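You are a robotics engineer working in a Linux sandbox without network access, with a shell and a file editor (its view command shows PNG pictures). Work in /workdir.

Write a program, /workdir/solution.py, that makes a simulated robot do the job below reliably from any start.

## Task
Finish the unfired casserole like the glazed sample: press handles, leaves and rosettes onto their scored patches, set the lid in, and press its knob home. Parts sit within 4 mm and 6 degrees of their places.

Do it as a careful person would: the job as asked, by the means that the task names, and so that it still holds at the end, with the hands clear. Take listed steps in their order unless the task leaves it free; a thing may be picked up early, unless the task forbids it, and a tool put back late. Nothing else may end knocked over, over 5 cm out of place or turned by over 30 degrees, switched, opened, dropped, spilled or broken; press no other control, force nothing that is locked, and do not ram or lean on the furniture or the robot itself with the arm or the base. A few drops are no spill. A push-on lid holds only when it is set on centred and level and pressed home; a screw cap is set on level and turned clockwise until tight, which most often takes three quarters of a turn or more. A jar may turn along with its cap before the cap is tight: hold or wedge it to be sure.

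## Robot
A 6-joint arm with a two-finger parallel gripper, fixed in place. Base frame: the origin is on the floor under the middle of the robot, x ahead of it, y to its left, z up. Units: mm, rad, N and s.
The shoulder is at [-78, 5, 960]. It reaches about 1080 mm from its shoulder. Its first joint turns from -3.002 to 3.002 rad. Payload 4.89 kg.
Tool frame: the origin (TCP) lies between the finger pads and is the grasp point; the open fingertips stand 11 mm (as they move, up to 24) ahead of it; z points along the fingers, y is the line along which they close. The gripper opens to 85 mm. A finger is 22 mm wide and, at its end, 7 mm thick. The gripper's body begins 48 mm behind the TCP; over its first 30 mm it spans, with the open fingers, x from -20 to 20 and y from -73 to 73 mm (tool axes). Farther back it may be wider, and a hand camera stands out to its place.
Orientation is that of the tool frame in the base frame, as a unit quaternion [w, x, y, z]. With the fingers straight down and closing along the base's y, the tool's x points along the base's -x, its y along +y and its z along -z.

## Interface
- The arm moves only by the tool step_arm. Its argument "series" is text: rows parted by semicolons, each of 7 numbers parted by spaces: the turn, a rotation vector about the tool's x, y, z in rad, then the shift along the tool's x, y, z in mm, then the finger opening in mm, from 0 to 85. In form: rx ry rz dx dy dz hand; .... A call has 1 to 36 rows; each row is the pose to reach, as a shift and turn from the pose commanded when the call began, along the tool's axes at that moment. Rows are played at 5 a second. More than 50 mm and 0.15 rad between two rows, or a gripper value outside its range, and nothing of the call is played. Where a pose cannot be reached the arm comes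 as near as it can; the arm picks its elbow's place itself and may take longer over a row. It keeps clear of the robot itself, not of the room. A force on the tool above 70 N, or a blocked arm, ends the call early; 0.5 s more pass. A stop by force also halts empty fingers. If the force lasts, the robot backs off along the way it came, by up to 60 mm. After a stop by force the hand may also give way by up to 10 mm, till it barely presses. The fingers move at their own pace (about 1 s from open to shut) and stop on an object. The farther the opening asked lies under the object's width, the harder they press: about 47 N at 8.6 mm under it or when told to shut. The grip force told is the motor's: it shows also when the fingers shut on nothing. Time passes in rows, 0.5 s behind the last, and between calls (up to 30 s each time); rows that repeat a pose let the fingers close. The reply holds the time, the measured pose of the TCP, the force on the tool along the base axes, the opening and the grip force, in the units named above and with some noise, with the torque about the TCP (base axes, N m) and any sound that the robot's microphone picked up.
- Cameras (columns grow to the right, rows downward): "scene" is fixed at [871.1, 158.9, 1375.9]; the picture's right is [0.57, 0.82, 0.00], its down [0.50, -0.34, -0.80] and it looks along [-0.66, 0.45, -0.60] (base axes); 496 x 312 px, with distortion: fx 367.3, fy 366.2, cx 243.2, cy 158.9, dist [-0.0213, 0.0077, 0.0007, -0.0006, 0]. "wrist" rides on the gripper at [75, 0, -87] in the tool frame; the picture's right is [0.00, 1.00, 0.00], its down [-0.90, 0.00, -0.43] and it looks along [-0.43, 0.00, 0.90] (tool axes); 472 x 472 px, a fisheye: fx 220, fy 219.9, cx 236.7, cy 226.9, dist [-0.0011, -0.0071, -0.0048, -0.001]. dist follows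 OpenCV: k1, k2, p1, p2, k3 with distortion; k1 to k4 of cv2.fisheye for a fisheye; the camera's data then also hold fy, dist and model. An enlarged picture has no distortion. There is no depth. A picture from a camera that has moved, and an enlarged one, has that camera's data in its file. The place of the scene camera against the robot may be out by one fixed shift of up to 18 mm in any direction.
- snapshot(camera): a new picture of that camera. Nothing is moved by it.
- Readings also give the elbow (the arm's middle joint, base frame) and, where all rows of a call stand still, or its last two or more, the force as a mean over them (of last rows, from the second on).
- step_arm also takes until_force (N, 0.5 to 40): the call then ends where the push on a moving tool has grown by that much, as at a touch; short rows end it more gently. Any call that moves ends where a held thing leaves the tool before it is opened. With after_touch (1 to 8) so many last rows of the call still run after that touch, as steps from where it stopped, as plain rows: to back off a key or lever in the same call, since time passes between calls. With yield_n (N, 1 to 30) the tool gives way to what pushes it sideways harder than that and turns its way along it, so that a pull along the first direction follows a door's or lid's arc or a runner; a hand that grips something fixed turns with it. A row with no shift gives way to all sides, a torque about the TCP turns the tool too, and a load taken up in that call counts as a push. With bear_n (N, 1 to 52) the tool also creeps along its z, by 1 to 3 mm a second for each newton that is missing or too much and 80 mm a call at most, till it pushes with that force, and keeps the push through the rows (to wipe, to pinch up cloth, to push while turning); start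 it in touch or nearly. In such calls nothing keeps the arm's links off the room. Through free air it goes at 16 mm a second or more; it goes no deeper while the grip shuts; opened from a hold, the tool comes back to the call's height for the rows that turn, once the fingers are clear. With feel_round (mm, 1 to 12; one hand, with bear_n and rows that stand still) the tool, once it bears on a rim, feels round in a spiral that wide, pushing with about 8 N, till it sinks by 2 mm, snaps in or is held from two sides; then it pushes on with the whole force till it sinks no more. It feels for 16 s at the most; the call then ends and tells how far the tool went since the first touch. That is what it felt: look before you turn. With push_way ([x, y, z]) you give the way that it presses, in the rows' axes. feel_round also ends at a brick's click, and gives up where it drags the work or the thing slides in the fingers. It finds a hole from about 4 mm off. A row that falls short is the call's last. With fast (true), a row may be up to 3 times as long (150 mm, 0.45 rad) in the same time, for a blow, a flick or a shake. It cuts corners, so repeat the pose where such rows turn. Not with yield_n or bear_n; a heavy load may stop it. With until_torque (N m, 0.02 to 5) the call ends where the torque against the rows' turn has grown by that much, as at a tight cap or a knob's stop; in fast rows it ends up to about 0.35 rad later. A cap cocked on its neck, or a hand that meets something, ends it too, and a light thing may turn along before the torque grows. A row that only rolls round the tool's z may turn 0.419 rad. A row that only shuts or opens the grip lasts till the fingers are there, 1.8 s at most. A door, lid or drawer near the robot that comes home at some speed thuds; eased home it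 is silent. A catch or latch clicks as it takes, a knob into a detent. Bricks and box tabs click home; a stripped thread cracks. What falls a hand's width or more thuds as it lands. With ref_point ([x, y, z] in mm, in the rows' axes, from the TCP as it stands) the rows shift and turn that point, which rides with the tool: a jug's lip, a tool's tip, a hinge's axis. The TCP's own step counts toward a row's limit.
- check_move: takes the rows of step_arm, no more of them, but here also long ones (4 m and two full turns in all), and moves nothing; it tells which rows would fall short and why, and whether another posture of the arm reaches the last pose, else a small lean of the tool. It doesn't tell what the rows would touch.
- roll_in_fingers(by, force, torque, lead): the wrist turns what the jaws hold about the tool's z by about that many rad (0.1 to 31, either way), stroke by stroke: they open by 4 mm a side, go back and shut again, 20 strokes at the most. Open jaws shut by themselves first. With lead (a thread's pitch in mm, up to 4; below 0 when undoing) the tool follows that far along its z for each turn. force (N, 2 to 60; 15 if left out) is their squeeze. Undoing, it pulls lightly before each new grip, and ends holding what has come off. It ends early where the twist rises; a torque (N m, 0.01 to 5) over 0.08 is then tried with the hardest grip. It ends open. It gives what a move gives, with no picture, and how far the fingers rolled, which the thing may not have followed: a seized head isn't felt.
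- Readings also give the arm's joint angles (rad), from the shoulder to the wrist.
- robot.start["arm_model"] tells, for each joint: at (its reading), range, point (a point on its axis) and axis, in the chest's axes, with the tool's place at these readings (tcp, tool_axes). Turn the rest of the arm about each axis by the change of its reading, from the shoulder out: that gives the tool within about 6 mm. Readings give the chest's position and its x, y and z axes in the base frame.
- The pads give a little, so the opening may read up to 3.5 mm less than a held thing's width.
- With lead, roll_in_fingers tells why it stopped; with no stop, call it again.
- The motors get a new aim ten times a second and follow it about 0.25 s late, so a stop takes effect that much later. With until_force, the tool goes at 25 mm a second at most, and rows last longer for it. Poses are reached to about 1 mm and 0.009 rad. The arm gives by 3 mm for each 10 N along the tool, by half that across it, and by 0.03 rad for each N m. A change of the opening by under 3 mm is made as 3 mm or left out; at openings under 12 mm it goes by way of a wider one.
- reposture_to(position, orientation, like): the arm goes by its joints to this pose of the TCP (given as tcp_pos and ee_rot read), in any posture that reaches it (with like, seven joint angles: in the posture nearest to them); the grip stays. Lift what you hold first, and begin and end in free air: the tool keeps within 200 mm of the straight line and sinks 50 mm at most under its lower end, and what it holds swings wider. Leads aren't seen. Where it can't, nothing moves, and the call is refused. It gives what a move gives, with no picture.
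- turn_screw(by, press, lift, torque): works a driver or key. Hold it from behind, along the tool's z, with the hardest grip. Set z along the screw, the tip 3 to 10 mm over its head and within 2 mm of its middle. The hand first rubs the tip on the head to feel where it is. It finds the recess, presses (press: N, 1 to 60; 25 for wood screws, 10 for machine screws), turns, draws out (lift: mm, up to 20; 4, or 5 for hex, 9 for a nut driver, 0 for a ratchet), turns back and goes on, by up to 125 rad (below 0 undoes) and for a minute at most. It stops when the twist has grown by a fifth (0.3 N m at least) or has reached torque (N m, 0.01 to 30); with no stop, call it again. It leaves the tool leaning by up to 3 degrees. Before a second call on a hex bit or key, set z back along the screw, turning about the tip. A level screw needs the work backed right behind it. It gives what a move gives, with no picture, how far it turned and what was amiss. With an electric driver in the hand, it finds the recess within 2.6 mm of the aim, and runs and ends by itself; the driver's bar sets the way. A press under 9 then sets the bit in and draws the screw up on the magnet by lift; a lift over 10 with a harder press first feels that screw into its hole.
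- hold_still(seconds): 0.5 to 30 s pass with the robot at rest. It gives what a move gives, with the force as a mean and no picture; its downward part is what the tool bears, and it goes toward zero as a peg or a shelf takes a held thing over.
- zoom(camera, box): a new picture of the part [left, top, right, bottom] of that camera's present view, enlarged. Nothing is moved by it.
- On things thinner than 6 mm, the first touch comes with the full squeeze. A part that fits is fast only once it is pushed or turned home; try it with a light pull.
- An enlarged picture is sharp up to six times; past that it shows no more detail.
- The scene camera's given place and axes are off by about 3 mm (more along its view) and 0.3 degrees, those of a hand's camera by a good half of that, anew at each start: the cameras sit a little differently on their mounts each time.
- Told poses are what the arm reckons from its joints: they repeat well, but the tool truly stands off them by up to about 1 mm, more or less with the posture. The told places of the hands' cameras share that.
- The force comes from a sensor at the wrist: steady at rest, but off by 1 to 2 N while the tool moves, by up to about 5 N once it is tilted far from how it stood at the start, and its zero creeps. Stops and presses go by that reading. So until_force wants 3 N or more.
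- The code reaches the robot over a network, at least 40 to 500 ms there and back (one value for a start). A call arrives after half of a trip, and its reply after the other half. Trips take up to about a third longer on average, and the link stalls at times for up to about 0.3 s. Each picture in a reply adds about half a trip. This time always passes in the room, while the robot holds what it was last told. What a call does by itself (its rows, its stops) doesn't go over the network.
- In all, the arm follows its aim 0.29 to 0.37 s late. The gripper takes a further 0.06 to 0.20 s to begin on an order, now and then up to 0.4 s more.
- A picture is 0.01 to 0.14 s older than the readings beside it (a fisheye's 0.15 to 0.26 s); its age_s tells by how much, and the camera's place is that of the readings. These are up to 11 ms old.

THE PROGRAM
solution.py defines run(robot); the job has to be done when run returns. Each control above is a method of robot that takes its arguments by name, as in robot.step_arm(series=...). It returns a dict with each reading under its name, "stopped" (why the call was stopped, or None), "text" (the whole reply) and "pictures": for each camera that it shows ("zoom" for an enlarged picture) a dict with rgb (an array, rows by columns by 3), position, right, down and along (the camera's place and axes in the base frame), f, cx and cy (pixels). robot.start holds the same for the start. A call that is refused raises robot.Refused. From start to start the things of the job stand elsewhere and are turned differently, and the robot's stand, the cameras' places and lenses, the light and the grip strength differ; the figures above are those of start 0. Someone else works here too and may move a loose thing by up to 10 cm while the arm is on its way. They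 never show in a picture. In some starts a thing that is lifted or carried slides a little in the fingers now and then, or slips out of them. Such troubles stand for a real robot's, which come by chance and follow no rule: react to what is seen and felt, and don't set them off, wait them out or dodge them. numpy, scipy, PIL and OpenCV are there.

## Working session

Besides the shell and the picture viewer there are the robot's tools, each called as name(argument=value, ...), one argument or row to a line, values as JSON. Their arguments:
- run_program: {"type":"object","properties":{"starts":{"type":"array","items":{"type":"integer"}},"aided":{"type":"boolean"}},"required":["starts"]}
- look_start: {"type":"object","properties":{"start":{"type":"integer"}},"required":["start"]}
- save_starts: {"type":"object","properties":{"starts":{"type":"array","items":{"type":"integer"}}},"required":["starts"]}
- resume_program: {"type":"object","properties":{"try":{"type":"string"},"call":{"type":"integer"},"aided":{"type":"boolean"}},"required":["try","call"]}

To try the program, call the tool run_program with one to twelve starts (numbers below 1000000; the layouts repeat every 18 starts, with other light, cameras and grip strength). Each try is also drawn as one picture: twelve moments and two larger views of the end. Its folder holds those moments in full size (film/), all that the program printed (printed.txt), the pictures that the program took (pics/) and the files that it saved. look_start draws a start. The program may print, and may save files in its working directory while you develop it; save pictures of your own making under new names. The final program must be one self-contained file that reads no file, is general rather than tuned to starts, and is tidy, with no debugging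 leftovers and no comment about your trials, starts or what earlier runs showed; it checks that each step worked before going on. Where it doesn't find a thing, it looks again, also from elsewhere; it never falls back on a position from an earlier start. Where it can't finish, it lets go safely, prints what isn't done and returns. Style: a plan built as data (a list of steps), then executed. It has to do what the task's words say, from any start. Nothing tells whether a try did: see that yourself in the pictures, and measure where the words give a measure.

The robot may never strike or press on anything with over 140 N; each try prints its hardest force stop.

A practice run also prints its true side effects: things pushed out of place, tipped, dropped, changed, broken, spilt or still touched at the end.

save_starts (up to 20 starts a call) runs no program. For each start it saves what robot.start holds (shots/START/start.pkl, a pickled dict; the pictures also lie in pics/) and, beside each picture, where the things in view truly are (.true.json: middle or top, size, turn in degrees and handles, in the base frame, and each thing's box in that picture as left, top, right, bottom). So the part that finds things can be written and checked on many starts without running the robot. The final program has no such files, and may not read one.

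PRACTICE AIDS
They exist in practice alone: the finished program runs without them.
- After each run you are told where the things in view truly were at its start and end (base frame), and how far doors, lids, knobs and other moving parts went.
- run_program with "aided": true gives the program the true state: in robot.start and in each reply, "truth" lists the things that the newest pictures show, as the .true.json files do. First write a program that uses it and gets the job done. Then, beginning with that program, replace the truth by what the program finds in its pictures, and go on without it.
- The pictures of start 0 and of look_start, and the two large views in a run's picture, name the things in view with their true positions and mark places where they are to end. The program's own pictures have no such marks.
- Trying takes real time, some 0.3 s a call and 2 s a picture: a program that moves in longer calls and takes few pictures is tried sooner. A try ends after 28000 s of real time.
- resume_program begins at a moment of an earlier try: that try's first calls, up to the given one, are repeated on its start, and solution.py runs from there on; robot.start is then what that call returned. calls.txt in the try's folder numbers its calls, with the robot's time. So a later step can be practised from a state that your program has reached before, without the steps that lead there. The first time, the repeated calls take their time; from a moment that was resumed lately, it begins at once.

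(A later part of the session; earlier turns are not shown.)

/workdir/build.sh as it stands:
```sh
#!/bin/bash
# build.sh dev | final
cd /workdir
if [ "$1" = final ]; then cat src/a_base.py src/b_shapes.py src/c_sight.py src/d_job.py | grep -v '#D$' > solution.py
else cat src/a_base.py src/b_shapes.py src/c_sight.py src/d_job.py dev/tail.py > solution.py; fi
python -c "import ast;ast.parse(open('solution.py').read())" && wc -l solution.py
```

resume_program(
  try="094_start102",
  call=180,
  aided=true,
)

```text
start 102: the program ran to its end; ended at 325 s after 13 calls; force stops 0; side effects: cas rosette1 is still touched; picture: runs/096_start102/film.png
truly, at the start (base frame, mm): loop handle middle [497.0, 464.0, 780.0], turned 44.0 degrees; loop handle middle [552.0, 407.0, 780.0], turned 44.0 degrees; clay leaf middle [439.0, 409.0, 769.0], turned -46.0 degrees; clay leaf middle [495.0, 351.0, 769.0], turned -46.0 degrees; clay rosette middle [382.0, 353.0, 769.0], turned -46.0 degrees; clay rosette middle [437.0, 296.0, 769.0], turned -46.0 degrees; knobless lid middle [277.0, 818.0, 757.0], turned 151.0 degrees; clay knob middle [201.0, 676.0, 754.0], turned -179.0 degrees; red tape gun middle [668.0, 235.0, 769.0], turned 55.0 degrees; brown carton left bottom flap middle [755.0, -2.0, 748.0], turned to 0.0 degrees (shut 90.0, open 0.0); brown carton front bottom flap middle [770.0, -22.0, 742.0], turned to 0.0 degrees (shut 90.0, open 0.0); brown carton left wall middle [810.0, 53.0, 748.0], turned to 2.0 degrees (shut 90.0, open 0.0); brown carton middle [827.0, 35.0, 742.0], turned -45.0 degrees; brown carton left top flap middle [864.0, 108.0, 748.0], turned to 0.0 degrees (shut 90.0, open 0.0); slate slab middle [467.0, 380.0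, 752.0], turned -46.0 degrees
truly, at the end (base frame, mm): loop handle middle [312.0, 712.0, 757.0], turned -109.0 degrees; loop handle middle [417.0, 501.0, 844.0], turned 45.0 degrees; clay leaf middle [258.0, 583.0, 836.0], turned -99.0 degrees; clay leaf middle [361.0, 481.0, 836.0], turned 9.0 degrees; clay rosette middle [382.0, 353.0, 769.0], turned -46.0 degrees; clay rosette middle [314.0, 486.0, 836.0], turned 64.0 degrees; knobless lid middle [277.0, 818.0, 757.0], turned 151.0 degrees; clay knob middle [201.0, 676.0, 754.0], turned -179.0 degrees; unfired casserole middle [347.0, 570.0, 803.0], turned -45.0 degrees; slate slab middle [467.0, 380.0, 752.0], turned -46.0 degrees; dark cone rack middle [21.0, 757.0, 748.0], turned 45.0 degrees; red tape gun middle [668.0, 235.0, 769.0], turned 55.0 degrees
truly, parts that move: brown carton left bottom flap turns from 90 (shut) to 0 (open) degrees: 0 at the start, 0 to 0 on the way, 0 at the end; brown carton front bottom flap turns from 90 (shut) to 0 (open) degrees: 0 at the start, 0 to 0 on the way, 0 at the end; brown carton left wall turns from 90 (shut) to 0 (open) degrees: 2 at the start, 2 to 2 on the way, 2 at the end; brown carton left top flap turns from 90 (shut) to 0 (open) degrees: 0 at the start, 0 to 0 on the way, 0 at the end
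9 0.0:-0.8 4.0:-0.5 7.0:-0.6 8.0:0.4 8.5:0.6 760.0
```

```bash
cd /workdir && grep -il "pull" runs/0[0-6]*/printed.txt | head -20; sed -n 5,10p runs/093_start72/notes.txt; ls; ls tmp | head -80 | tr '\n' ' '
```

```text
runs/006_start8/printed.txt
runs/007_start8/printed.txt
runs/008_start8/printed.txt
runs/010_start8/printed.txt
runs/011_start8/printed.txt
runs/015_start16/printed.txt
runs/016_start16/printed.txt
runs/017_start16/printed.txt
runs/020_start16/printed.txt
runs/026_start16/printed.txt
runs/028_start16/printed.txt
runs/035_start13/printed.txt
runs/036_start13/printed.txt
runs/039_start1/printed.txt
runs/040_start0/printed.txt
runs/040_start10/printed.txt
runs/040_start14/printed.txt
runs/040_start16/printed.txt
runs/040_start5/printed.txt
   found handle 552.2,565.3,765.0 45.4 #7 c15
handle at 552.0,565.2,765.0 lean 0.00 11.3 18.8 #9 c20
   touch 1.9,-0.3,-0.3,-0.3 proud 0.13 #12 c28
   touch 0.0,-0.1,-0.1,0.1 proud -0.1 #14 c35
   force 3.7 #14 c36
   eased -0.0,0.0,0.2,-0.1 gap 2.9 #16 c40
build.sh
d.sh
dev
dn.sh
pics
runs
shots
solution.py
src
start0
tmp
x.sh
a.png an.py b.png cal1.py cal2.py cal3.py cal4.py cal5.py cal6.py cases.pkl dn.py dn.sh e1.py e2.py ed.py fing.py fo.py gap.py gap2.py geo1.py geo2.py geo3.py judge.py k1.py k2.py k3.py k4.py k5.py k6.py k7.py m.png m0.png m1.png mkcases.py mont.py mounts.pkl n.png o1.txt o2.txt off.py p1.py p2.py p3.py p4.py p5.py p6.py p7.py p8.py pen.py pl.py pl_a.txt pl_after.txt pl_b.txt pl_before.txt pp.py q1.py q2.py r.py raw.py reach.py ros.py sh.py shn.py show.py src_055 src_062 src_068 src_071 src_078 src_087 st.py sv.py t1.py t2.py t3.py 
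```

```bash
cd /workdir && for r in 006_start8 007_start8 008_start8 010_start8 011_start8 015_start16 016_start16 017_start16 020_start16 026_start16 028_start16; do echo "== $r $(wc -l < runs/$r/printed.txt)"; grep -v "^truly" runs/$r/printed.txt | cut -c1-130 | awk 'NR<=14'; done | head -150
```

```text
== 006_start8 123
===== loop handle 315
go [318.6 435.1 960. ] err [ 0.2 -0.1 -0.1] rot [0. 0. 0.] F [0.2, 0.3, -0.6] w 85.2 0.0 stop None []
go [489. 575. 960.] err [-0.5  0.3 -0.4] rot [-0.15  0.06  0.31] F [-0.2, 0.2, -0.9] w 31.7 0.0 stop None []
go [489. 575. 833.] err [ 0.6 -0.1  0.4] rot [ 0.    0.   -0.47] F [0.0, 0.4, -0.3] w 31.7 0.1 stop None []
go [489. 575. 803.] err [ 0.4 -0.5  0. ] rot [-0.11 -0.04 -0.  ] F [0.1, 0.2, 0.0] w 31.7 0.1 stop None []
go [489. 575. 803.] err [-0.2  0.6 -0.1] rot [0. 0. 0.] F [0.2, 0.8, 0.0] w 31.7 0.0 stop None []
t: 11.9 | tcp_pos: [488.8, 575.6, 802.9] | force: [0.3, 0.5, -0.1] | mean force: [0.19, 0.64, -0.18] | wrist_torque: [-0.08, 0.03,
go [489. 575. 833.] err [-0.8 -0.4 -0.2] rot [0. 0. 0.] F [0.3, 0.2, -1.0] w 11.3 18.4 stop None []
    TRUE {'centre': [489.0, 574.0, 810.0], 'size': [58.0, 16.0, 33.0], 'yaw': 44.0, 'tilt': 0, 'foot_top_z': [793.0, 826.0]}
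    TRUE {'centre': [545.0, 518.0, 780.0], 'size': [58.0, 16.0, 33.0], 'yaw': 44.0, 'tilt': 0, 'foot_top_z': [764.0, 796.0]}
go [489. 575. 960.] err [0.5 0.3 0.6] rot [0. 0. 0.] F [0.1, 0.8, -0.9] w 11.3 19.1 stop None []
go [450.9 539.1 937.7] err [-0.3  0.8 -0.1] rot [ 0.16 -0.17  0.06] F [0.2, -0.4, 0.3] w 11.3 19.0 stop None []
go [401.9 588.1 868.4] err [-0.3 -0.5 -0.8] rot [0. 0. 0.] F [-0.6, -0.4, 0.1] w 11.3 18.4 stop None []
go [401.9 588.1 868.4] err [0.1 0.3 0.3] rot [0. 0. 0.] F [-0.6, -0.8, 0.3] w 11.3 18.6 stop None []
== 007_start8 141
===== clay leaf 279
go [318.6 435.1 960. ] err [ 0.2 -0.1 -0.1] rot [0. 0. 0.] F [0.2, 0.3, -0.6] w 85.2 0.0 stop None []
go [432. 519. 960.] err [-0.1  0.5 -0.3] rot [-0.11  0.04  0.01] F [-0.3, 0.0, -0.2] w 36.7 0.0 stop None []
go [432.  519.  821.3] err [-0.2 -0.9 -0.1] rot [0. 0. 0.] F [0.1, 0.4, 0.0] w 36.7 0.2 stop None []
go [432.  519.  791.3] err [-0.3  0.2  0.3] rot [-0.11  0.04 -0.  ] F [0.2, 0.1, -0.2] w 36.7 0.0 stop None []
go [432.  519.  821.3] err [ 0.2 -0.3  0.2] rot [0. 0. 0.] F [0.8, 0.3, -1.6] w 16.8 17.9 stop None []
go [432. 519. 900.] err [0.5 0.5 0.5] rot [ 0.11 -0.04  0.  ] F [0.2, 0.5, -1.5] w 16.8 18.1 stop None []
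go [337.1 535.2 887. ] err [-0.4 -0.1  0.2] rot [ 0.04 -0.11  0.26] F [-0.2, -0.6, 1.8] w 16.8 18.1 stop None []
go [332.3 565.9 855.8] err [ 0.1  0.9 -0.8] rot [0.15 0.   0.01] F [-0.3, -1.1, 1.4] w 16.8 18.6 stop None []
    TRUE {'centre': [330.0, 582.0, 839.0], 'yaw': 9.0, 'tilt': 45, 'foot_top_z': [830.0, 848.0]}
    TRUE {'centre': [315.0, 675.0, 803.0], 'yaw': -45.0, 'tilt': 0, 'foot_top_z': [740.0, 866.0]}
go [331.3 572.2 849.5] err [ 0.  -2.4  1.9] rot [0. 0. 0.] F [0.8, -0.6, 2.2] w 16.8 17.8 stop stopped in row 12: the force on the
touch t 23.0 pos [ 0.4 -0.3 -0. ] F [-1.2  0.8 -0.3] 16.8 stopped in row 12: the force on the tool changed by as much as was asked
bear 2 t 26.8 pos [ 0.4 -0.3 -0. ] F [-1.1  0.8  0.1] 16.8 
== 008_start8 91
===== clay leaf 279
go [318.6 435.1 960. ] err [ 0.2 -0.1 -0.1] rot [0. 0. 0.] F [0.2, 0.3, -0.6] w 85.2 0.0 stop None []
go [432. 519. 960.] err [-0.1  0.5 -0.3] rot [-0.11  0.04  0.01] F [-0.3, 0.0, -0.2] w 36.7 0.0 stop None []
go [432.  519.  822.5] err [ 0.1 -0.4  0.3] rot [0. 0. 0.] F [-0.4, 0.5, -0.1] w 36.7 0.2 stop None []
go [432.  519.  792.5] err [-0.1 -0.4  0.2] rot [-0.11  0.04 -0.  ] F [0.3, 0.7, 0.3] w 36.7 0.0 stop None []
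go [432.  519.  822.5] err [-0.2  0.3  0.1] rot [0. 0. 0.] F [0.5, 0.6, -1.0] w 16.8 37.7 stop None []
downslope [-3.71533817e-17 -1.00000000e+00 -1.21168839e-16]
go [432. 519. 900.] err [-0.2  0.   0.4] rot [ 0.11 -0.04  0.  ] F [0.7, 0.1, -1.2] w 16.8 37.9 stop None []
go [337.3 534.4 887.8] err [ 0.4  0.1 -0.4] rot [-0.05  0.02 -0.06] F [0.2, -0.5, 1.4] w 16.8 37.9 stop None []
go [332.4 565.1 856.7] err [-0.1 -0.3 -0.8] rot [0.11 0.01 0.  ] F [0.3, -0.8, 1.8] w 16.8 38.4 stop None []
    TRUE {'centre': [329.0, 581.0, 839.0], 'yaw': 9.0, 'tilt': 45, 'foot_top_z': [830.0, 848.0]}
    TRUE {'centre': [315.0, 675.0, 803.0], 'yaw': -45.0, 'tilt': 0, 'foot_top_z': [740.0, 866.0]}
go [331.4 571.4 850.3] err [ 0.5 -2.2  2.2] rot [0. 0. 0.] F [0.2, -1.4, 2.1] w 16.8 37.5 stop stopped in row 15: the force on the
touch t 24.0 pos [-0.1 -0.  -0.1] F [ 0.2 -0.2 -0.6] hv [0.5 0.3] 16.8 37.5 
== 010_start8 48
go [391.9 605.  852.8] err [ 5.  -5.   7.1] rot [0. 0. 0.] F [-0.4, -0.4, 0.3] w 11.3 37.2 stop stopped in row 16: the force on th
touch t 89.5 pos [ 0.  0. -0.] F [0.1 0.4 0. ] hv [-0.3  0.2] 11.3 
push 4 t 90.7 pos [-0.1  0.   0.1] F [ 2.6  1.6 -8. ] hv [4.5 6.8] 11.3 
back t 91.9 pos [-0.1  0.   0.3] F [-0.6  2.1 -4.1] hv [1.4 4.4] 11.3 
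  pull t 93.3 pos [ 0.1 -0.4  0.3] F [-0.1  0.7 -1.8] hv [0.7 1.7] 11.3 
  pull t 94.8 pos [ 0.2 -0.6  0.4] F [-0.4 -0.  -0.2] hv [0.1 0.1] 11.3 
  pull t 96.2 pos [ 0.4 -0.6 -0.9] F [-0.4  0.4  0.6] hv [-0.7 -0.1] 11.3 
  pull t 97.6 pos [-0.1 -0.7 -2.4] F [0.1 0.2 0.3] hv [-0.4 -0.1] 11.3 
  pull t 99.0 pos [-0.1  0.2 -2.9] F [0.3 0.3 0.3] hv [-0.4  0. ] 11.3 
    TRUE loop handle [387.0, 610.0, 846.0] 45.0 46
    TRUE clay leaf [338.0, 563.0, 744.0] -151.0 0
    TRUE unfired casserole [316.0, 681.0, 803.0] -45.0 0
go [391.9 605.  852.8] err [ 4.8 -4.8  7. ] rot [0. 0. 0.] F [-0.6, -0.4, 0.8] w 11.3 37.8 stop stopped in row 10: the force on th
touch t 102.0 pos [0.  0.2 0.2] F [ 0.2  0.8 -0.2] hv [-0.4  0.8] 11.3 
== 011_start8 17
held t 151.9 pos [-0.7  0.5 -0.5] F [ -0.1  -1.  -10.1] hv [7.1 7.2] 24.0 
pull t 153.3 pos [-0.2  0.4 -0.9] F [-2.5  0.2 -7.9] hv [3.9 7.3] 24.0 
pull t 154.7 pos [ 0.4  0.7 -1.4] F [ 0.4 -1.4 -7.7] hv [5.7 5.2] 24.0 
pull t 156.1 pos [ 0.7  0.6 -1.7] F [ 0.4  1.  -4.8] hv [3.7 3.1] 24.0 
pull t 157.6 pos [ 1.2  0.4 -2.2] F [ 1.7  0.4 -6.2] hv [5.5 3.2] 24.0 
pull t 159.0 pos [ 1.4  0.2 -2.4] F [ 1.8  1.4 -2.8] hv [3.3 0.7] 24.0 
pull t 160.4 pos [ 0.7  0.3 -3.4] F [-0.1 -0.5 -0.7] hv [0.4 0.6] 24.0 
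pull t 161.8 pos [ 0.7  0.3 -3.4] F [-0.1 -0.4 -0.7] hv [0.4 0.6] 24.0 
pull t 163.2 pos [ 0.9  0.1 -4.8] F [ 0.  -0.4 -0.1] hv [0.1 0.1] 24.0 
pull t 164.7 pos [ 0.2  0.2 -5.6] F [ 0.1 -0.3 -0.1] hv [0.2 0. ] 24.0 
pull t 166.1 pos [ 0.7  0.2 -7.3] F [ 0.3 -0.3  0. ] hv [ 0.2 -0.2] 24.0 
pull t 167.5 pos [ 0.7  0.2 -7.3] F [ 0.3 -0.3  0.3] hv [ 0.  -0.4] 24.0 
pull t 168.9 pos [ 1.   0.2 -9.1] F [ 0.3 -0.2 -0.3] hv [ 0.4 -0. ] 24.0 
pull t 170.3 pos [ 0.2  0.2 -9.8] F [ 0.1 -0.1 -0.1] hv [0.1 0. ] 24.0 
== 015_start16 13
    [244. 679.] rose r90.4 az242.3 z836 y63 t46 | rose r90.8 az206.8 z836 y26 t46
at t 163.8 pos [ 3.8 -2.9 -3.8] F [0. 0. 0.] 37.6 
grip t 166.1 pos [ 3.3 -3.6 -3.7] F [-1.5 -1.1  0. ] 19.6 
    [251. 675.] rose r90.2 az248.6 z836 y69 t46
pull t 168.1 pos [ 3.3 -3.  -3.2] F [-2.7 -0.3  5.2] 19.6 
pull t 169.8 pos [ 3.1 -1.9 -2.9] F [-3.2  1.7  8.8] 19.6 
pull t 171.6 pos [ 2.6 -0.5 -3. ] F [-4.9  4.8 13. ] 19.6 
pull t 173.3 pos [ 2.  -0.3 -3.6] F [-5.7  6.1 14.7] 19.3 
pull t 175.1 pos [ 2.   1.1 -4.2] F [-6.   7.7 18.2] 18.7 
pull t 176.8 pos [ 2.1  1.1 -5.7] F [-5.6  8.2 19.7] 18.7 
pull t 178.6 pos [ 2.3  1.1 -7.1] F [-5.6  8.2 19.7] 18.7 
pull t 180.3 pos [ 2.2  1.  -8.4] F [-5.6  8.1 19.8] 18.7 
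    [251. 675.] rose r90.2 az248.6 z836 y69 t46
== 016_start16 13
    [244. 678.] rose r89.5 az242.0 z836 y63 t46
at t 133.3 pos [-0.   1.  -0.5] F [0. 0. 0.] 36.0 
grip t 135.8 pos [ 0.2  0.9 -0.7] F [-0.4 -0.1 -0.2] 23.9 
    [244. 678.] rose r89.9 az242.9 z836 y63 t46
pull t 137.8 pos [ 0.2  0.  -1.3] F [-0.1 -0.3  0.2] 23.9 
pull t 139.5 pos [ 0.3  0.1 -3.2] F [-0.2  0.   0.3] 23.9 
pull t 141.3 pos [-0.5  0.3 -4.6] F [-0.   0.1  0.5] 23.9 
pull t 143.0 pos [-0.4  0.3 -6.5] F [ 0.1 -0.   0.5] 23.9 
pull t 144.8 pos [-0.2  0.3 -7.6] F [-0.   0.1  0.6] 23.9 
pull t 146.5 pos [-0.2  0.1 -9.4] F [-0.1 -0.2  0.6] 23.9 
pull t 148.3 pos [ -0.1   0.  -10.6] F [-0.1 -0.   0.7] 23.9 
pull t 150.0 pos [  0.2   0.3 -12.5] F [ 0.  -0.1  0.8] 23.9 
    [244. 678.] rose r97.9 az242.7 z845 y63 t46
== 017_start16 21
at t 134.1 pos [-0.6  0.4 -9.2] F [0. 0. 0.] 0.0 
touch t 137.2 pos [ 0.1  0.2 -4.6] F [ 0.1  0.  -0.5] 0.0 
push t 138.7 pos [ 0.1  0.4 -4.4] F [ 0.3 -1.2 -5.7] 0.0 
push t 140.3 pos [-0.1  0.2 -4.1] F [  0.9  -2.5 -11.1] 0.0 
push t 141.8 pos [-0.3  0.5 -3.7] F [  0.8  -3.9 -13.5] 0.0 
push t 143.4 pos [ 0.   0.6 -2.7] F [ -0.1  -3.7 -17. ] 0.0 
push t 144.9 pos [-0.4  0.8 -1.7] F [  1.2  -5.1 -17.4] 0.0 
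short [196. 585. 844.] [-2. -2.  8.]
push t 146.5 pos [-0.4  1.1  0.2] F [ -0.5  -6.  -18.4] 0.0 
short [196. 586. 842.] [-2. -3.  9.]
push t 148.0 pos [-0.4  2.2  1. ] F [  0.8  -6.1 -21.2] 0.0 
short [196. 586. 840.] [-2. -3.  9.]
push t 149.6 pos [-0.4  2.7  2. ] F [ -0.3  -7.2 -25.9] 0.0 
    [247. 686.] rose r89.5 az242.0 z836 y62 t46
== 020_start16 17
PULL [-1.5  0.1 -4.7] [(0.5, [0.4, -0.2, -0.2]), (-0.9, [-0.1, -0.2, 0.5]), (-0.9, [-0.1, -0.2, 0.3]), (-2.2, [0.1, -0.1, 0.1]), (
PULL [-2.4 -0.4 -2.5] [(0.3, [0.3, 0.3, -0.4]), (-0.1, [0.2, 0.1, -0.1]), (-1.7, [0.3, -0.1, -0.1]), (-1.7, [0.3, 0.0, -0.1]), (-3
PULL [ 0.6 -0.2 -5.6] [(0.7, [1.2, 1.9, -2.3]), (0.1, [-0.1, 0.3, -0.2]), (-1.2, [0.1, 0.1, -0.3]), (-1.4, [0.2, -0.1, -0.3]), (-2
{'D': 0.01, 'ratio': 0} touch 0.8 pos [-0.2 -0.8  0.8] F [ 0.1  0.1 -0.4] [-1, -2, -15, 46, 45] -> [-1, 2, -15, 45, 45] [245. 675.
{'D': 0.5, 'ratio': 0} touch 0.1 pos [-0.1  0.2  0.1] F [ 0.1 -0.1 -1. ] [-1, 0, -15, 44, 45] -> [-1, 4, -15, 46, 45] [245. 675.] 
{'D': 1, 'ratio': 0} touch -0.0 pos [-0.3  0.3  0.5] F [-0.4  1.7 -2. ] [0, -1, -15, 43, 45] -> [0, 0, -14, 46, 45] [245. 674.] 
{'D': 1, 'ratio': 0} touch 0.6 pos [ 0.  -0.5  0.8] F [ 0.7  0.7 -3.4] [-1, -1, -14, 46, 45] -> [-1, -1, -14, 46, 45] [245. 674.] 
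{'D': 1.5, 'ratio': 0} touch 0.4 pos [ 0.3 -0.   0.7] F [-1.8  0.5 -4.3] [0, -1, -15, 46, 45] -> [0, 3, -15, 46, 45] [245. 674.] 
{'D': 1.5, 'ratio': 0} touch -0.1 pos [0.6 0.2 1.2] F [-0.9  1.9 -2.3] [0, -1, -15, 44, 45] -> [0, 3, -15, 45, 45] [245. 674.] 
{'D': 2, 'ratio': 0} touch -0.4 pos [-0.3  0.4  0.5] F [-0.3  1.2 -2.4] [-1, 0, -15, 44, 45] -> [-1, 4, -15, 46, 45] [245. 674.] 
{'D': 2, 'ratio': 0} touch 0.5 pos [-0.   0.7  1.6] F [-0.2  1.6 -2.8] [0, 1, -15, 43, 44] -> [0, 3, -15, 46, 44] [244. 674.] 
{'D': 2, 'ratio': 0} touch 0.5 pos [-0.1  0.2  1.6] F [-0.2  1.4 -2.6] [0, -1, -15, 44, 44] -> [-1, 0, -15, 46, 44] [244. 674.] 
{'D': 2.5, 'ratio': 0} touch -0.2 pos [ 0.5 -0.5  0.5] F [-1.1  0.5 -6.4] [0, -1, -15, 46, 44] -> [0, -1, -15, 46, 44] [244. 674.]
{'D': 2.5, 'ratio': 0} touch 0.5 pos [-0.   0.3  0.8] F [-2.7 -1.4 -6.1] [1, 0, -15, 46, 44] -> [1, 0, -15, 46, 44] [244. 674.] 
== 026_start16 23
48.1
PULL 48.5 [-0.4 -0.5 -1.3] [(-0.2, [-0.1, -0.1, -0.0]), (-1.4, [-0.5, -0.0, 0.6]), (-2.7, [-0.6, -0.4, 0.4]), (-2.7, [-0.6, -0.5, 
PULL 48.7 [ 1.2 -0.2 -3.5] [(0.4, [0.4, -0.5, -0.9]), (-1.1, [0.3, -0.3, -0.6]), (-2.0, [0.2, -0.3, -0.4]), (-2.8, [0.2, -0.3, -0.
PULL 48.5 [-1.8 -0.3 -5.3] [(1.0, [-0.2, -0.0, -0.9]), (0.3, [-0.2, 0.3, -0.2]), (-0.2, [-0.2, 0.3, -0.1]), (-2.1, [-0.2, 0.1, 0.1
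PULL 48.2 [-1.5 -1.4 -8. ] [(2.0, [0.3, 0.2, -1.2]), (0.7, [0.2, -0.1, 0.2]), (-0.2, [0.3, 0.3, 0.6]), (-1.4, [-0.0, 0.2, 0.4])]

 {'grip': 9.6, 'D': 1}
STUCK 0.3 0.1 -3.1 | -113 137 -23 | -1 -1 -14 46 > -1 -1 -15 46
STUCK 0.2 0.2 -3.3 | 21 39 -11 | -1 -1 -15 46 > -1 -1 -15 46

 {'grip': 9.6, 'D': 2}
slid  -2.1 0.7 -5.0 | -78 -26 -16 | -1 0 -15 46 > -1 5 -15 45
slid  -0.8 2.1 -2.9 | -311 -62 -22 | -1 1 -16 41 > -1 5 -15 45
STUCK -1.4 1.3 -3.6 | -99 -21 -21 | -1 1 -16 43 > -1 2 -15 46
== 028_start16 14
4.8
```

```bash
cd /workdir && ./build.sh final && awk 'length>120' solution.py; grep -n "#D\|note(\|LOG\|truth\|open(\|pickle\|nominal" solution.py; python -m pyflakes solution.py 2>&1 | head; cp solution.py tmp/final_097.py
```

```text
1424 solution.py
1243:    def stick(self, step, seat, nominal):
1245:        arm, kind, hold = self.arm, step.kind, nominal
1265:            proud = np.clip(offset(np.eye(4), hold @ inv(nominal))[2], -5, 5) if kind.sway else 0
1266:            hold = pose(UP * proud) @ nominal
python3.13: No module named pyflakes
```

run_program(
  starts=[78,79,80,81,82,83,84,85,86,87,88,89],
)

```text
start 78: the program ran to its end; ended at 627 s after 310 calls; force stops 0; side effects: none; picture: runs/097_start78/film.png
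truly, at the start (base frame, mm): loop handle middle [346.0, 592.0, 780.0], turned 49.0 degrees; loop handle middle [407.0, 540.0, 780.0], turned 49.0 degrees; clay leaf middle [294.0, 531.0, 769.0], turned -41.0 degrees; clay leaf middle [355.0, 479.0, 769.0], turned -41.0 degrees; clay rosette middle [242.0, 471.0, 769.0], turned -41.0 degrees; clay rosette middle [303.0, 418.0, 769.0], turned -41.0 degrees; knobless lid middle [75.0, 887.0, 757.0], turned 58.0 degrees; clay knob middle [-133.0, 759.0, 754.0], turned -142.0 degrees; slate slab middle [325.0, 505.0, 752.0], turned -41.0 degrees; unfired casserole middle [173.0, 675.0, 803.0], turned -45.0 degrees; red tape gun middle [491.0, 342.0, 769.0], turned 55.0 degrees
truly, at the end (base frame, mm): loop handle middle [238.0, 607.0, 844.0], turned 45.0 degrees; loop handle middle [99.0, 744.0, 844.0], turned 44.0 degrees; clay leaf middle [183.0, 587.0, 837.0], turned -171.0 degrees; clay leaf middle [79.0, 689.0, 836.0], turned -99.0 degrees; clay rosette middle [128.0, 594.0, 836.0], turned 64.0 degrees; clay rosette middle [88.0, 633.0, 835.0], turned 28.0 degrees; knobless lid middle [168.0, 674.0, 873.0], turned 43.0 degrees; clay knob middle [168.0, 674.0, 893.0], turned -158.0 degrees; unfired casserole middle [168.0, 675.0, 803.0], turned -45.0 degrees; slate slab middle [325.0, 505.0, 752.0], turned -41.0 degrees; glazed sample middle [315.0, 986.0, 929.0], turned -45.0 degrees
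truly, parts that move: brown carton left top flap turns from 90 (shut) to 0 (open) degrees: 0 at the start, 0 to 0 on the way, 0 at the end; brown carton left wall turns from 90 (shut) to 0 (open) degrees: 2 at the start, 2 to 2 on the way, 2 at the end; brown carton left bottom flap turns from 90 (shut) to 0 (open) degrees: 0 at the start, 0 to 0 on the way, 0 at the end; brown carton front bottom flap turns from 90 (shut) to 0 (open) degrees: 0 at the start, 0 to 0 on the way, 0 at the end
The casserole is finished.

start 79: the program ran to its end; ended at 664 s after 338 calls; force stops 0; side effects: none; picture: runs/097_start79/film.png
truly, at the start (base frame, mm): loop handle middle [449.0, 559.0, 780.0], turned 51.0 degrees; loop handle middle [512.0, 508.0, 780.0], turned 51.0 degrees; clay leaf middle [399.0, 496.0, 769.0], turned -39.0 degrees; clay leaf middle [461.0, 446.0, 769.0], turned -39.0 degrees; clay rosette middle [349.0, 434.0, 769.0], turned -39.0 degrees; clay rosette middle [411.0, 384.0, 769.0], turned -39.0 degrees; knobless lid middle [243.0, 919.0, 757.0], turned 118.0 degrees; clay knob middle [142.0, 728.0, 754.0], turned 5.0 degrees; red tape gun middle [633.0, 342.0, 769.0], turned 55.0 degrees; brown carton left bottom flap middle [719.0, 104.0, 748.0], turned to 0.0 degrees (shut 90.0, open 0.0); slate slab middle [430.0, 471.0, 752.0], turned -39.0 degrees; brown carton left wall middle [774.0, 159.0, 748.0], turned to 2.0 degrees (shut 90.0, open 0.0); brown carton front bottom flap middle [734.0, 84.0, 742.0], turned to 0.0 degrees (shut 90.0, open 0.0); brown carton left top flap middle [829.0, 214.0, 748.0], turned to 0.0 degrees (shut 90.0, open 0.0)
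truly, at the end (base frame, mm): loop handle middle [380.0, 606.0, 844.0], turned 45.0 degrees; loop handle middle [243.0, 745.0, 844.0], turned 44.0 degrees; clay leaf middle [221.0, 689.0, 835.0], turned 81.0 degrees; clay leaf middle [326.0, 587.0, 836.0], turned 9.0 degrees; clay rosette middle [231.0, 634.0, 835.0], turned 27.0 degrees; clay rosette middle [269.0, 595.0, 835.0], turned 63.0 degrees; knobless lid middle [312.0, 675.0, 873.0], turned 104.0 degrees; clay knob middle [312.0, 675.0, 893.0], turned -9.0 degrees; unfired casserole middle [311.0, 676.0, 803.0], turned -45.0 degrees; slate slab middle [430.0, 471.0, 752.0], turned -39.0 degrees; glazed sample middle [456.0, 986.0, 929.0], turned -45.0 degrees
truly, parts that move: brown carton left bottom flap turns from 90 (shut) to 0 (open) degrees: 0 at the start, 0 to 0 on the way, 0 at the end; brown carton left wall turns from 90 (shut) to 0 (open) degrees: 2 at the start, 2 to 2 on the way, 2 at the end; brown carton front bottom flap turns from 90 (shut) to 0 (open) degrees: 0 at the start, 0 to 0 on the way, 0 at the end; brown carton left top flap turns from 90 (shut) to 0 (open) degrees: 0 at the start, 0 to 0 on the way, 0 at the end
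press on the second leaf: it slipped out of the fingers
The casserole is finished.

start 80: the program ran to its end; ended at 542 s after 273 calls; force stops 0; side effects: none; picture: runs/097_start80/film.png
truly, at the start (base frame, mm): loop handle middle [489.0, 575.0, 780.0], turned 44.0 degrees; loop handle middle [545.0, 518.0, 780.0], turned 44.0 degrees; clay leaf middle [432.0, 519.0, 769.0], turned -46.0 degrees; clay leaf middle [488.0, 462.0, 769.0], turned -46.0 degrees; clay rosette middle [375.0, 463.0, 769.0], turned -46.0 degrees; clay rosette middle [431.0, 406.0, 769.0], turned -46.0 degrees; knobless lid middle [152.0, 845.0, 757.0], turned -50.0 degrees; clay knob middle [105.0, 686.0, 754.0], turned -137.0 degrees; red tape gun middle [633.0, 342.0, 769.0], turned 55.0 degrees; brown carton left bottom flap middle [719.0, 104.0, 748.0], turned to 0.0 degrees (shut 90.0, open 0.0); slate slab middle [460.0, 491.0, 752.0], turned -46.0 degrees; brown carton front bottom flap middle [734.0, 84.0, 742.0], turned to 0.0 degrees (shut 90.0, open 0.0)
truly, at the end (base frame, mm): loop handle middle [381.0, 604.0, 844.0], turned 45.0 degrees; loop handle middle [244.0, 743.0, 843.0], turned 45.0 degrees; clay leaf middle [224.0, 688.0, 836.0], turned -99.0 degrees; clay leaf middle [327.0, 585.0, 836.0], turned -171.0 degrees; clay rosette middle [233.0, 633.0, 836.0], turned 27.0 degrees; clay rosette middle [272.0, 593.0, 835.0], turned 63.0 degrees; knobless lid middle [313.0, 674.0, 873.0], turned -65.0 degrees; clay knob middle [313.0, 674.0, 893.0], turned -151.0 degrees; unfired casserole middle [314.0, 675.0, 803.0], turned -45.0 degrees; slate slab middle [460.0, 491.0, 752.0], turned -46.0 degrees; glazed sample middle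 [456.0, 986.0, 929.0], turned -45.0 degrees
truly, parts that move: brown carton left bottom flap turns from 90 (shut) to 0 (open) degrees: 0 at the start, 0 to 0 on the way, 0 at the end; brown carton front bottom flap turns from 90 (shut) to 0 (open) degrees: 0 at the start, 0 to 0 on the way, 0 at the end; brown carton left top flap turns from 90 (shut) to 0 (open) degrees: 0 at the start, 0 to 0 on the way, 0 at the end; brown carton left wall turns from 90 (shut) to 0 (open) degrees: 2 at the start, 2 to 2 on the way, 2 at the end; brown carton front top flap turns from 90 (shut) to 0 (open) degrees: 0 at the start, 0 to 0 on the way, 0 at the end
The casserole is finished.

start 81: the program ran to its end; ended at 564 s after 285 calls; force stops 0; side effects: none; picture: runs/097_start81/film.png
truly, at the start (base frame, mm): loop handle middle [539.0, 480.0, 780.0], turned 43.0 degrees; loop handle middle [593.0, 422.0, 780.0], turned 43.0 degrees; clay leaf middle [480.0, 425.0, 769.0], turned -47.0 degrees; clay leaf middle [535.0, 367.0, 769.0], turned -47.0 degrees; clay rosette middle [422.0, 371.0, 769.0], turned -47.0 degrees; clay rosette middle [477.0, 312.0, 769.0], turned -47.0 degrees; knobless lid middle [190.0, 760.0, 757.0], turned -137.0 degrees; clay knob middle [285.0, 453.0, 754.0], turned 65.0 degrees; white witness cone middle [33.0, 768.0, 774.0], turned -45.0 degrees; pink witness cone middle [58.0, 794.0, 774.0], turned -45.0 degrees; dark cone rack middle [57.0, 792.0, 748.0], turned 45.0 degrees; yellow witness cone middle [84.0, 819.0, 774.0], turned -45.0 degrees; three-point stilt middle [-44.0, 840.0, 746.0], turned -45.0 degrees
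truly, at the end (base frame, mm): loop handle middle [452.0, 537.0, 844.0], turned 45.0 degrees; loop handle middle [314.0, 677.0, 843.0], turned 45.0 degrees; clay leaf middle [293.0, 620.0, 836.0], turned -99.0 degrees; clay leaf middle [397.0, 517.0, 836.0], turned 9.0 degrees; clay rosette middle [341.0, 525.0, 836.0], turned -117.0 degrees; clay rosette middle [302.0, 565.0, 836.0], turned 27.0 degrees; knobless lid middle [383.0, 606.0, 873.0], turned -153.0 degrees; clay knob middle [383.0, 606.0, 893.0], turned 80.0 degrees; unfired casserole middle [383.0, 606.0, 803.0], turned -45.0 degrees; slate slab middle [508.0, 396.0, 752.0], turned -47.0 degrees; glazed sample middle [527.0, 916.0, 929.0], turned -45.0 degrees
truly, parts that move: brown carton left top flap turns from 90 (shut) to 0 (open) degrees: 0 at the start, 0 to 0 on the way, 0 at the end; brown carton left wall turns from 90 (shut) to 0 (open) degrees: 2 at the start, 2 to 2 on the way, 2 at the end; brown carton left bottom flap turns from 90 (shut) to 0 (open) degrees: 0 at the start, 0 to 0 on the way, 0 at the end; brown carton front top flap turns from 90 (shut) to 0 (open) degrees: 0 at the start, 0 to 0 on the way, 0 at the end; brown carton front bottom flap turns from 90 (shut) to 0 (open) degrees: 0 at the start, 0 to 0 on the way, 0 at the end
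The casserole is finished.

start 82: the program ran to its end; ended at 2710 s after 1030 calls; force stops 0; side effects: none; picture: runs/097_start82/film.png
truly, at the start (base frame, mm): loop handle middle [555.0, 568.0, 780.0], turned 41.0 degrees; loop handle middle [607.0, 508.0, 780.0], turned 41.0 degrees; clay leaf middle [494.0, 516.0, 769.0], turned -49.0 degrees; clay leaf middle [546.0, 455.0, 769.0], turned -49.0 degrees; clay rosette middle [434.0, 464.0, 769.0], turned -49.0 degrees; clay rosette middle [486.0, 403.0, 769.0], turned -49.0 degrees; knobless lid middle [301.0, 934.0, 757.0], turned 103.0 degrees; clay knob middle [143.0, 748.0, 754.0], turned -154.0 degrees
truly, at the end (base frame, mm): loop handle middle [314.0, 745.0, 844.0], turned 45.0 degrees; loop handle middle [452.0, 604.0, 843.0], turned 45.0 degrees; clay leaf middle [397.0, 585.0, 836.0], turned -171.0 degrees; clay rosette middle [302.0, 634.0, 836.0], turned 27.0 degrees; clay rosette middle [342.0, 594.0, 836.0], turned 63.0 degrees; knobless lid middle [332.0, 987.0, 759.0], turned -68.0 degrees; clay knob middle [143.0, 748.0, 754.0], turned -154.0 degrees; unfired casserole middle [383.0, 675.0, 803.0], turned -45.0 degrees; slate slab middle [520.0, 486.0, 752.0], turned -49.0 degrees; glazed sample middle [527.0, 986.0, 929.0], turned -45.0 degrees; red tape gun middle [704.0, 342.0, 769.0], turned 55.0 degrees
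truly, parts that move: brown carton left top flap turns from 90 (shut) to 0 (open) degrees: 0 at the start, 0 to 0 on the way, 0 at the end; brown carton left wall turns from 90 (shut) to 0 (open) degrees: 2 at the start, 2 to 2 on the way, 2 at the end; brown carton front top flap turns from 90 (shut) to 0 (open) degrees: 0 at the start, 0 to 0 on the way, 0 at the end; brown carton left bottom flap turns from 90 (shut) to 0 (open) degrees: 0 at the start, 0 to 0 on the way, 0 at the end; brown carton front bottom flap turns from 90 (shut) to 0 (open) degrees: 0 at the start, 0 to 0 on the way, 0 at the end
press on the second handle: the handle is not where it was
set the lid in: it slipped out of the fingers
set the lid in: no loose lid was found
set the lid in: no loose lid was found
set the lid in: no loose lid was found
Not done: set the lid in; press the knob home

start 83: the program ran to its end; ended at 553 s after 293 calls; force stops 0; side effects: none; picture: runs/097_start83/film.png
truly, at the start (base frame, mm): loop handle middle [449.0, 622.0, 780.0], turned 45.0 degrees; loop handle middle [507.0, 566.0, 780.0], turned 45.0 degrees; clay leaf middle [393.0, 565.0, 769.0], turned -45.0 degrees; clay leaf middle [450.0, 509.0, 769.0], turned -45.0 degrees; clay rosette middle [337.0, 508.0, 769.0], turned -45.0 degrees; clay rosette middle [394.0, 452.0, 769.0], turned -45.0 degrees; knobless lid middle [66.0, 824.0, 757.0], turned -137.0 degrees; clay knob middle [231.0, 955.0, 754.0], turned -113.0 degrees; slate slab middle [422.0, 537.0, 752.0], turned -45.0 degrees; red tape gun middle [598.0, 377.0, 769.0], turned 55.0 degrees
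truly, at the end (base frame, mm): loop handle middle [347.0, 641.0, 843.0], turned 45.0 degrees; loop handle middle [209.0, 781.0, 844.0], turned 44.0 degrees; clay leaf middle [292.0, 622.0, 836.0], turned -171.0 degrees; clay leaf middle [188.0, 724.0, 836.0], turned -99.0 degrees; clay rosette middle [196.0, 669.0, 835.0], turned 27.0 degrees; clay rosette middle [236.0, 629.0, 835.0], turned 66.0 degrees; knobless lid middle [278.0, 710.0, 873.0], turned -151.0 degrees; clay knob middle [278.0, 710.0, 893.0], turned -127.0 degrees; unfired casserole middle [277.0, 710.0, 803.0], turned -45.0 degrees; slate slab middle [422.0, 537.0, 752.0], turned -45.0 degrees; glazed sample middle [421.0, 1022.0, 929.0], turned -45.0 degrees
truly, parts that move: brown carton left top flap turns from 90 (shut) to 0 (open) degrees: 0 at the start, 0 to 0 on the way, 0 at the end; brown carton left wall turns from 90 (shut) to 0 (open) degrees: 2 at the start, 2 to 2 on the way, 2 at the end; brown carton left bottom flap turns from 90 (shut) to 0 (open) degrees: 0 at the start, 0 to 0 on the way, 0 at the end
The casserole is finished.

start 84: the program ran to its end; ended at 585 s after 297 calls; force stops 0; side effects: none; picture: runs/097_start84/film.png
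truly, at the start (base frame, mm): loop handle middle [497.0, 464.0, 780.0], turned 44.0 degrees; loop handle middle [552.0, 407.0, 780.0], turned 44.0 degrees; clay leaf middle [439.0, 409.0, 769.0], turned -46.0 degrees; clay leaf middle [495.0, 351.0, 769.0], turned -46.0 degrees; clay rosette middle [382.0, 353.0, 769.0], turned -46.0 degrees; clay rosette middle [437.0, 296.0, 769.0], turned -46.0 degrees; knobless lid middle [277.0, 818.0, 757.0], turned 151.0 degrees; clay knob middle [201.0, 676.0, 754.0], turned -179.0 degrees; slate slab middle [467.0, 380.0, 752.0], turned -46.0 degrees; unfired casserole middle [350.0, 569.0, 803.0], turned -45.0 degrees; red tape gun middle [668.0, 235.0, 769.0], turned 55.0 degrees
truly, at the end (base frame, mm): loop handle middle [418.0, 499.0, 844.0], turned 45.0 degrees; loop handle middle [279.0, 636.0, 844.0], turned 45.0 degrees; clay leaf middle [363.0, 478.0, 836.0], turned -171.0 degrees; clay leaf middle [259.0, 581.0, 837.0], turned 81.0 degrees; clay rosette middle [268.0, 525.0, 836.0], turned 28.0 degrees; clay rosette middle [307.0, 486.0, 835.0], turned -118.0 degrees; knobless lid middle [349.0, 567.0, 873.0], turned 134.0 degrees; clay knob middle [349.0, 567.0, 893.0], turned 176.0 degrees; unfired casserole middle [348.0, 567.0, 803.0], turned -45.0 degrees; slate slab middle [467.0, 380.0, 752.0], turned -46.0 degrees; glazed sample middle [491.0, 880.0, 929.0], turned -45.0 degrees
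truly, parts that move: brown carton left top flap turns from 90 (shut) to 0 (open) degrees: 0 at the start, 0 to 0 on the way, 0 at the end; brown carton left wall turns from 90 (shut) to 0 (open) degrees: 2 at the start, 2 to 2 on the way, 2 at the end; brown carton left bottom flap turns from 90 (shut) to 0 (open) degrees: 0 at the start, 0 to 0 on the way, 0 at the end
press on the first handle: the handle is not where it was
The casserole is finished.

start 85: the program ran to its end; ended at 778 s after 357 calls; force stops 0; side effects: none; picture: runs/097_start85/film.png
truly, at the start (base frame, mm): loop handle middle [444.0, 605.0, 780.0], turned 45.0 degrees; loop handle middle [500.0, 548.0, 780.0], turned 45.0 degrees; clay leaf middle [387.0, 548.0, 769.0], turned -45.0 degrees; clay leaf middle [444.0, 491.0, 769.0], turned -45.0 degrees; clay rosette middle [331.0, 491.0, 769.0], turned -45.0 degrees; clay rosette middle [387.0, 435.0, 769.0], turned -45.0 degrees; knobless lid middle [164.0, 916.0, 757.0], turned 65.0 degrees; clay knob middle [57.0, 639.0, 754.0], turned -125.0 degrees
truly, at the end (base frame, mm): loop handle middle [169.0, 743.0, 843.0], turned 44.0 degrees; loop handle middle [310.0, 606.0, 843.0], turned 45.0 degrees; clay leaf middle [254.0, 585.0, 836.0], turned -171.0 degrees; clay leaf middle [150.0, 688.0, 836.0], turned -97.0 degrees; clay rosette middle [197.0, 594.0, 836.0], turned 62.0 degrees; clay rosette middle [159.0, 632.0, 835.0], turned 27.0 degrees; knobless lid middle [240.0, 673.0, 873.0], turned 50.0 degrees; clay knob middle [240.0, 673.0, 893.0], turned -140.0 degrees; unfired casserole middle [239.0, 674.0, 803.0], turned -45.0 degrees; slate slab middle [416.0, 520.0, 752.0], turned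 -45.0 degrees; glazed sample middle [385.0, 986.0, 929.0], turned -45.0 degrees
truly, parts that move: brown carton left top flap turns from 90 (shut) to 0 (open) degrees: 0 at the start, 0 to 0 on the way, 0 at the end; brown carton left wall turns from 90 (shut) to 0 (open) degrees: 2 at the start, 2 to 2 on the way, 2 at the end; brown carton left bottom flap turns from 90 (shut) to 0 (open) degrees: 0 at the start, 0 to 0 on the way, 0 at the end; brown carton front top flap turns from 90 (shut) to 0 (open) degrees: 0 at the start, 0 to 0 on the way, 0 at the end; brown carton front bottom flap turns from 90 (shut) to 0 (open) degrees: 0 at the start, 0 to 0 on the way, 0 at the end
press on the first handle: the handle is not where it was
The casserole is finished.

start 86: the program ran to its end; ended at 556 s after 284 calls; force stops 0; side effects: none; picture: runs/097_start86/film.png
truly, at the start (base frame, mm): loop handle middle [507.0, 522.0, 780.0], turned 43.0 degrees; loop handle middle [561.0, 464.0, 780.0], turned 43.0 degrees; clay leaf middle [448.0, 467.0, 769.0], turned -47.0 degrees; clay leaf middle [503.0, 409.0, 769.0], turned -47.0 degrees; clay rosette middle [390.0, 412.0, 769.0], turned -47.0 degrees; clay rosette middle [445.0, 354.0, 769.0], turned -47.0 degrees; knobless lid middle [233.0, 861.0, 757.0], turned -110.0 degrees; clay knob middle [56.0, 659.0, 754.0], turned -39.0 degrees; red tape gun middle [633.0, 271.0, 769.0], turned 55.0 degrees; slate slab middle [476.0, 438.0, 752.0], turned -47.0 degrees
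truly, at the end (base frame, mm): loop handle middle [245.0, 674.0, 844.0], turned 45.0 degrees; loop handle middle [383.0, 535.0, 844.0], turned 45.0 degrees; clay leaf middle [225.0, 618.0, 836.0], turned -99.0 degrees; clay leaf middle [328.0, 516.0, 836.0], turned 9.0 degrees; clay rosette middle [234.0, 563.0, 836.0], turned 27.0 degrees; clay rosette middle [274.0, 524.0, 836.0], turned 63.0 degrees; knobless lid middle [313.0, 605.0, 873.0], turned -125.0 degrees; clay knob middle [313.0, 605.0, 893.0], turned -51.0 degrees; unfired casserole middle [314.0, 605.0, 803.0], turned -45.0 degrees; slate slab middle [476.0, 438.0, 752.0], turned -47.0 degrees; glazed sample middle [456.0, 916.0, 929.0], turned -45.0 degrees
truly, parts that move: brown carton left top flap turns from 90 (shut) to 0 (open) degrees: 0 at the start, 0 to 0 on the way, 0 at the end; brown carton left wall turns from 90 (shut) to 0 (open) degrees: 2 at the start, 2 to 2 on the way, 2 at the end; brown carton front top flap turns from 90 (shut) to 0 (open) degrees: 0 at the start, 0 to 0 on the way, 0 at the end; brown carton left bottom flap turns from 90 (shut) to 0 (open) degrees: 0 at the start, 0 to 0 on the way, 0 at the end; brown carton front bottom flap turns from 90 (shut) to 0 (open) degrees: 0 at the start, 0 to 0 on the way, 0 at the end
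press on the second handle: the handle is not where it was
The casserole is finished.

start 87: the program ran to its end; ended at 539 s after 281 calls; force stops 0; side effects: none; picture: runs/097_start87/film.png
truly, at the start (base frame, mm): loop handle middle [558.0, 583.0, 780.0], turned 46.0 degrees; loop handle middle [615.0, 527.0, 780.0], turned 46.0 degrees; clay leaf middle [502.0, 525.0, 769.0], turned -44.0 degrees; clay leaf middle [559.0, 470.0, 769.0], turned -44.0 degrees; clay rosette middle [446.0, 468.0, 769.0], turned -44.0 degrees; clay rosette middle [504.0, 412.0, 769.0], turned -44.0 degrees; knobless lid middle [162.0, 774.0, 757.0], turned 59.0 degrees; clay knob middle [311.0, 534.0, 754.0], turned -57.0 degrees; unfired casserole middle [385.0, 675.0, 803.0], turned -45.0 degrees; slate slab middle [531.0, 497.0, 752.0], turned -44.0 degrees
truly, at the end (base frame, mm): loop handle middle [316.0, 745.0, 844.0], turned 45.0 degrees; loop handle middle [453.0, 606.0, 844.0], turned 45.0 degrees; clay leaf middle [295.0, 690.0, 836.0], turned -99.0 degrees; clay leaf middle [397.0, 586.0, 836.0], turned 9.0 degrees; clay rosette middle [303.0, 634.0, 835.0], turned 27.0 degrees; clay rosette middle [343.0, 594.0, 835.0], turned 62.0 degrees; knobless lid middle [383.0, 674.0, 873.0], turned 44.0 degrees; clay knob middle [383.0, 674.0, 893.0], turned -42.0 degrees; unfired casserole middle [384.0, 675.0, 803.0], turned -45.0 degrees; slate slab middle [531.0, 497.0, 752.0], turned -44.0 degrees; glazed sample middle [527.0, 986.0, 929.0], turned -45.0 degrees
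truly, parts that move: brown carton left top flap turns from 90 (shut) to 0 (open) degrees: 0 at the start, 0 to 0 on the way, 0 at the end; brown carton left wall turns from 90 (shut) to 0 (open) degrees: 2 at the start, 2 to 2 on the way, 2 at the end; brown carton left bottom flap turns from 90 (shut) to 0 (open) degrees: 0 at the start, 0 to 0 on the way, 0 at the end; brown carton front bottom flap turns from 90 (shut) to 0 (open) degrees: 0 at the start, 0 to 0 on the way, 0 at the end
The casserole is finished.

start 88: the program ran to its end; ended at 614 s after 284 calls; force stops 0; side effects: none; picture: runs/097_start88/film.png
truly, at the start (base frame, mm): loop handle middle [410.0, 578.0, 780.0], turned 45.0 degrees; loop handle middle [467.0, 521.0, 780.0], turned 45.0 degrees; clay leaf middle [354.0, 521.0, 769.0], turned -45.0 degrees; clay leaf middle [410.0, 465.0, 769.0], turned -45.0 degrees; clay rosette middle [297.0, 465.0, 769.0], turned -45.0 degrees; clay rosette middle [353.0, 408.0, 769.0], turned -45.0 degrees; knobless lid middle [76.0, 831.0, 757.0], turned -4.0 degrees; clay knob middle [58.0, 649.0, 754.0], turned -123.0 degrees; red tape gun middle [562.0, 342.0, 769.0], turned 55.0 degrees; brown carton left bottom flap middle [649.0, 104.0, 748.0], turned to 0.0 degrees (shut 90.0, open 0.0); slate slab middle [382.0, 493.0, 752.0], turned -45.0 degrees; brown carton front bottom flap middle [664.0, 84.0, 742.0], turned to 0.0 degrees (shut 90.0, open 0.0); brown carton left wall middle [703.0, 159.0, 748.0], turned to 2.0 degrees (shut 90.0, open 0.0)
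truly, at the end (base frame, mm): loop handle middle [172.0, 744.0, 843.0], turned 45.0 degrees; loop handle middle [311.0, 605.0, 844.0], turned 45.0 degrees; clay leaf middle [153.0, 687.0, 836.0], turned -99.0 degrees; clay leaf middle [257.0, 585.0, 836.0], turned -171.0 degrees; clay rosette middle [201.0, 593.0, 835.0], turned 64.0 degrees; clay rosette middle [161.0, 633.0, 835.0], turned 27.0 degrees; knobless lid middle [243.0, 675.0, 873.0], turned -19.0 degrees; clay knob middle [243.0, 675.0, 893.0], turned -108.0 degrees; unfired casserole middle [242.0, 674.0, 803.0], turned -45.0 degrees; slate slab middle [382.0, 493.0, 752.0], turned -45.0 degrees; glazed sample middle [385.0, 986.0, 929.0], turned -45.0 degrees
truly, parts that move: brown carton left bottom flap turns from 90 (shut) to 0 (open) degrees: 0 at the start, 0 to 0 on the way, 0 at the end; brown carton front bottom flap turns from 90 (shut) to 0 (open) degrees: 0 at the start, 0 to 0 on the way, 0 at the end; brown carton left wall turns from 90 (shut) to 0 (open) degrees: 2 at the start, 2 to 2 on the way, 2 at the end; brown carton left top flap turns from 90 (shut) to 0 (open) degrees: 0 at the start, 0 to 0 on the way, 0 at the end
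press the knob home: the knob is not where it was
The casserole is finished.

start 89: the program ran to its end; ended at 592 s after 273 calls; force stops 0; side effects: none; picture: runs/097_start89/film.png
truly, at the start (base frame, mm): loop handle middle [508.0, 531.0, 780.0], turned 48.0 degrees; loop handle middle [567.0, 477.0, 780.0], turned 48.0 degrees; clay leaf middle [454.0, 472.0, 769.0], turned -42.0 degrees; clay leaf middle [513.0, 418.0, 769.0], turned -42.0 degrees; clay rosette middle [400.0, 413.0, 769.0], turned -42.0 degrees; clay rosette middle [459.0, 359.0, 769.0], turned -42.0 degrees; knobless lid middle [253.0, 905.0, 757.0], turned 64.0 degrees; clay knob middle [187.0, 683.0, 754.0], turned -138.0 degrees; red tape gun middle [668.0, 306.0, 769.0], turned 55.0 degrees; slate slab middle [484.0, 445.0, 752.0], turned -42.0 degrees; brown carton left bottom flap middle [755.0, 69.0, 748.0], turned to 0.0 degrees (shut 90.0, open 0.0); brown carton left wall middle [810.0, 124.0, 748.0], turned to 2.0 degrees (shut 90.0, open 0.0); brown carton front bottom flap middle [770.0, 49.0, 742.0], turned to 0.0 degrees (shut 90.0, open 0.0); brown carton left top flap middle [864.0, 179.0, 748.0], turned to 0.0 degrees (shut 90.0, open 0.0); brown carton middle [827.0, 106.0, 742.0], turned -45.0 degrees
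truly, at the end (base frame, mm): loop handle middle [416.0, 570.0, 844.0], turned 45.0 degrees; loop handle middle [277.0, 708.0, 843.0], turned 46.0 degrees; clay leaf middle [258.0, 652.0, 836.0], turned -99.0 degrees; clay leaf middle [361.0, 550.0, 836.0], turned 9.0 degrees; clay rosette middle [305.0, 558.0, 835.0], turned 62.0 degrees; clay rosette middle [266.0, 596.0, 835.0], turned 27.0 degrees; knobless lid middle [349.0, 638.0, 873.0], turned 49.0 degrees; clay knob middle [349.0, 638.0, 893.0], turned -93.0 degrees; unfired casserole middle [347.0, 639.0, 803.0], turned -45.0 degrees; slate slab middle [484.0, 445.0, 752.0], turned -42.0 degrees; glazed sample middle [491.0, 951.0, 929.0], turned -45.0 degrees
truly, parts that move: brown carton left bottom flap turns from 90 (shut) to 0 (open) degrees: 0 at the start, 0 to 0 on the way, 0 at the end; brown carton left wall turns from 90 (shut) to 0 (open) degrees: 2 at the start, 2 to 2 on the way, 2 at the end; brown carton front bottom flap turns from 90 (shut) to 0 (open) degrees: 0 at the start, 0 to 0 on the way, 0 at the end; brown carton left top flap turns from 90 (shut) to 0 (open) degrees: 0 at the start, 0 to 0 on the way, 0 at the end
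The casserole is finished.
```

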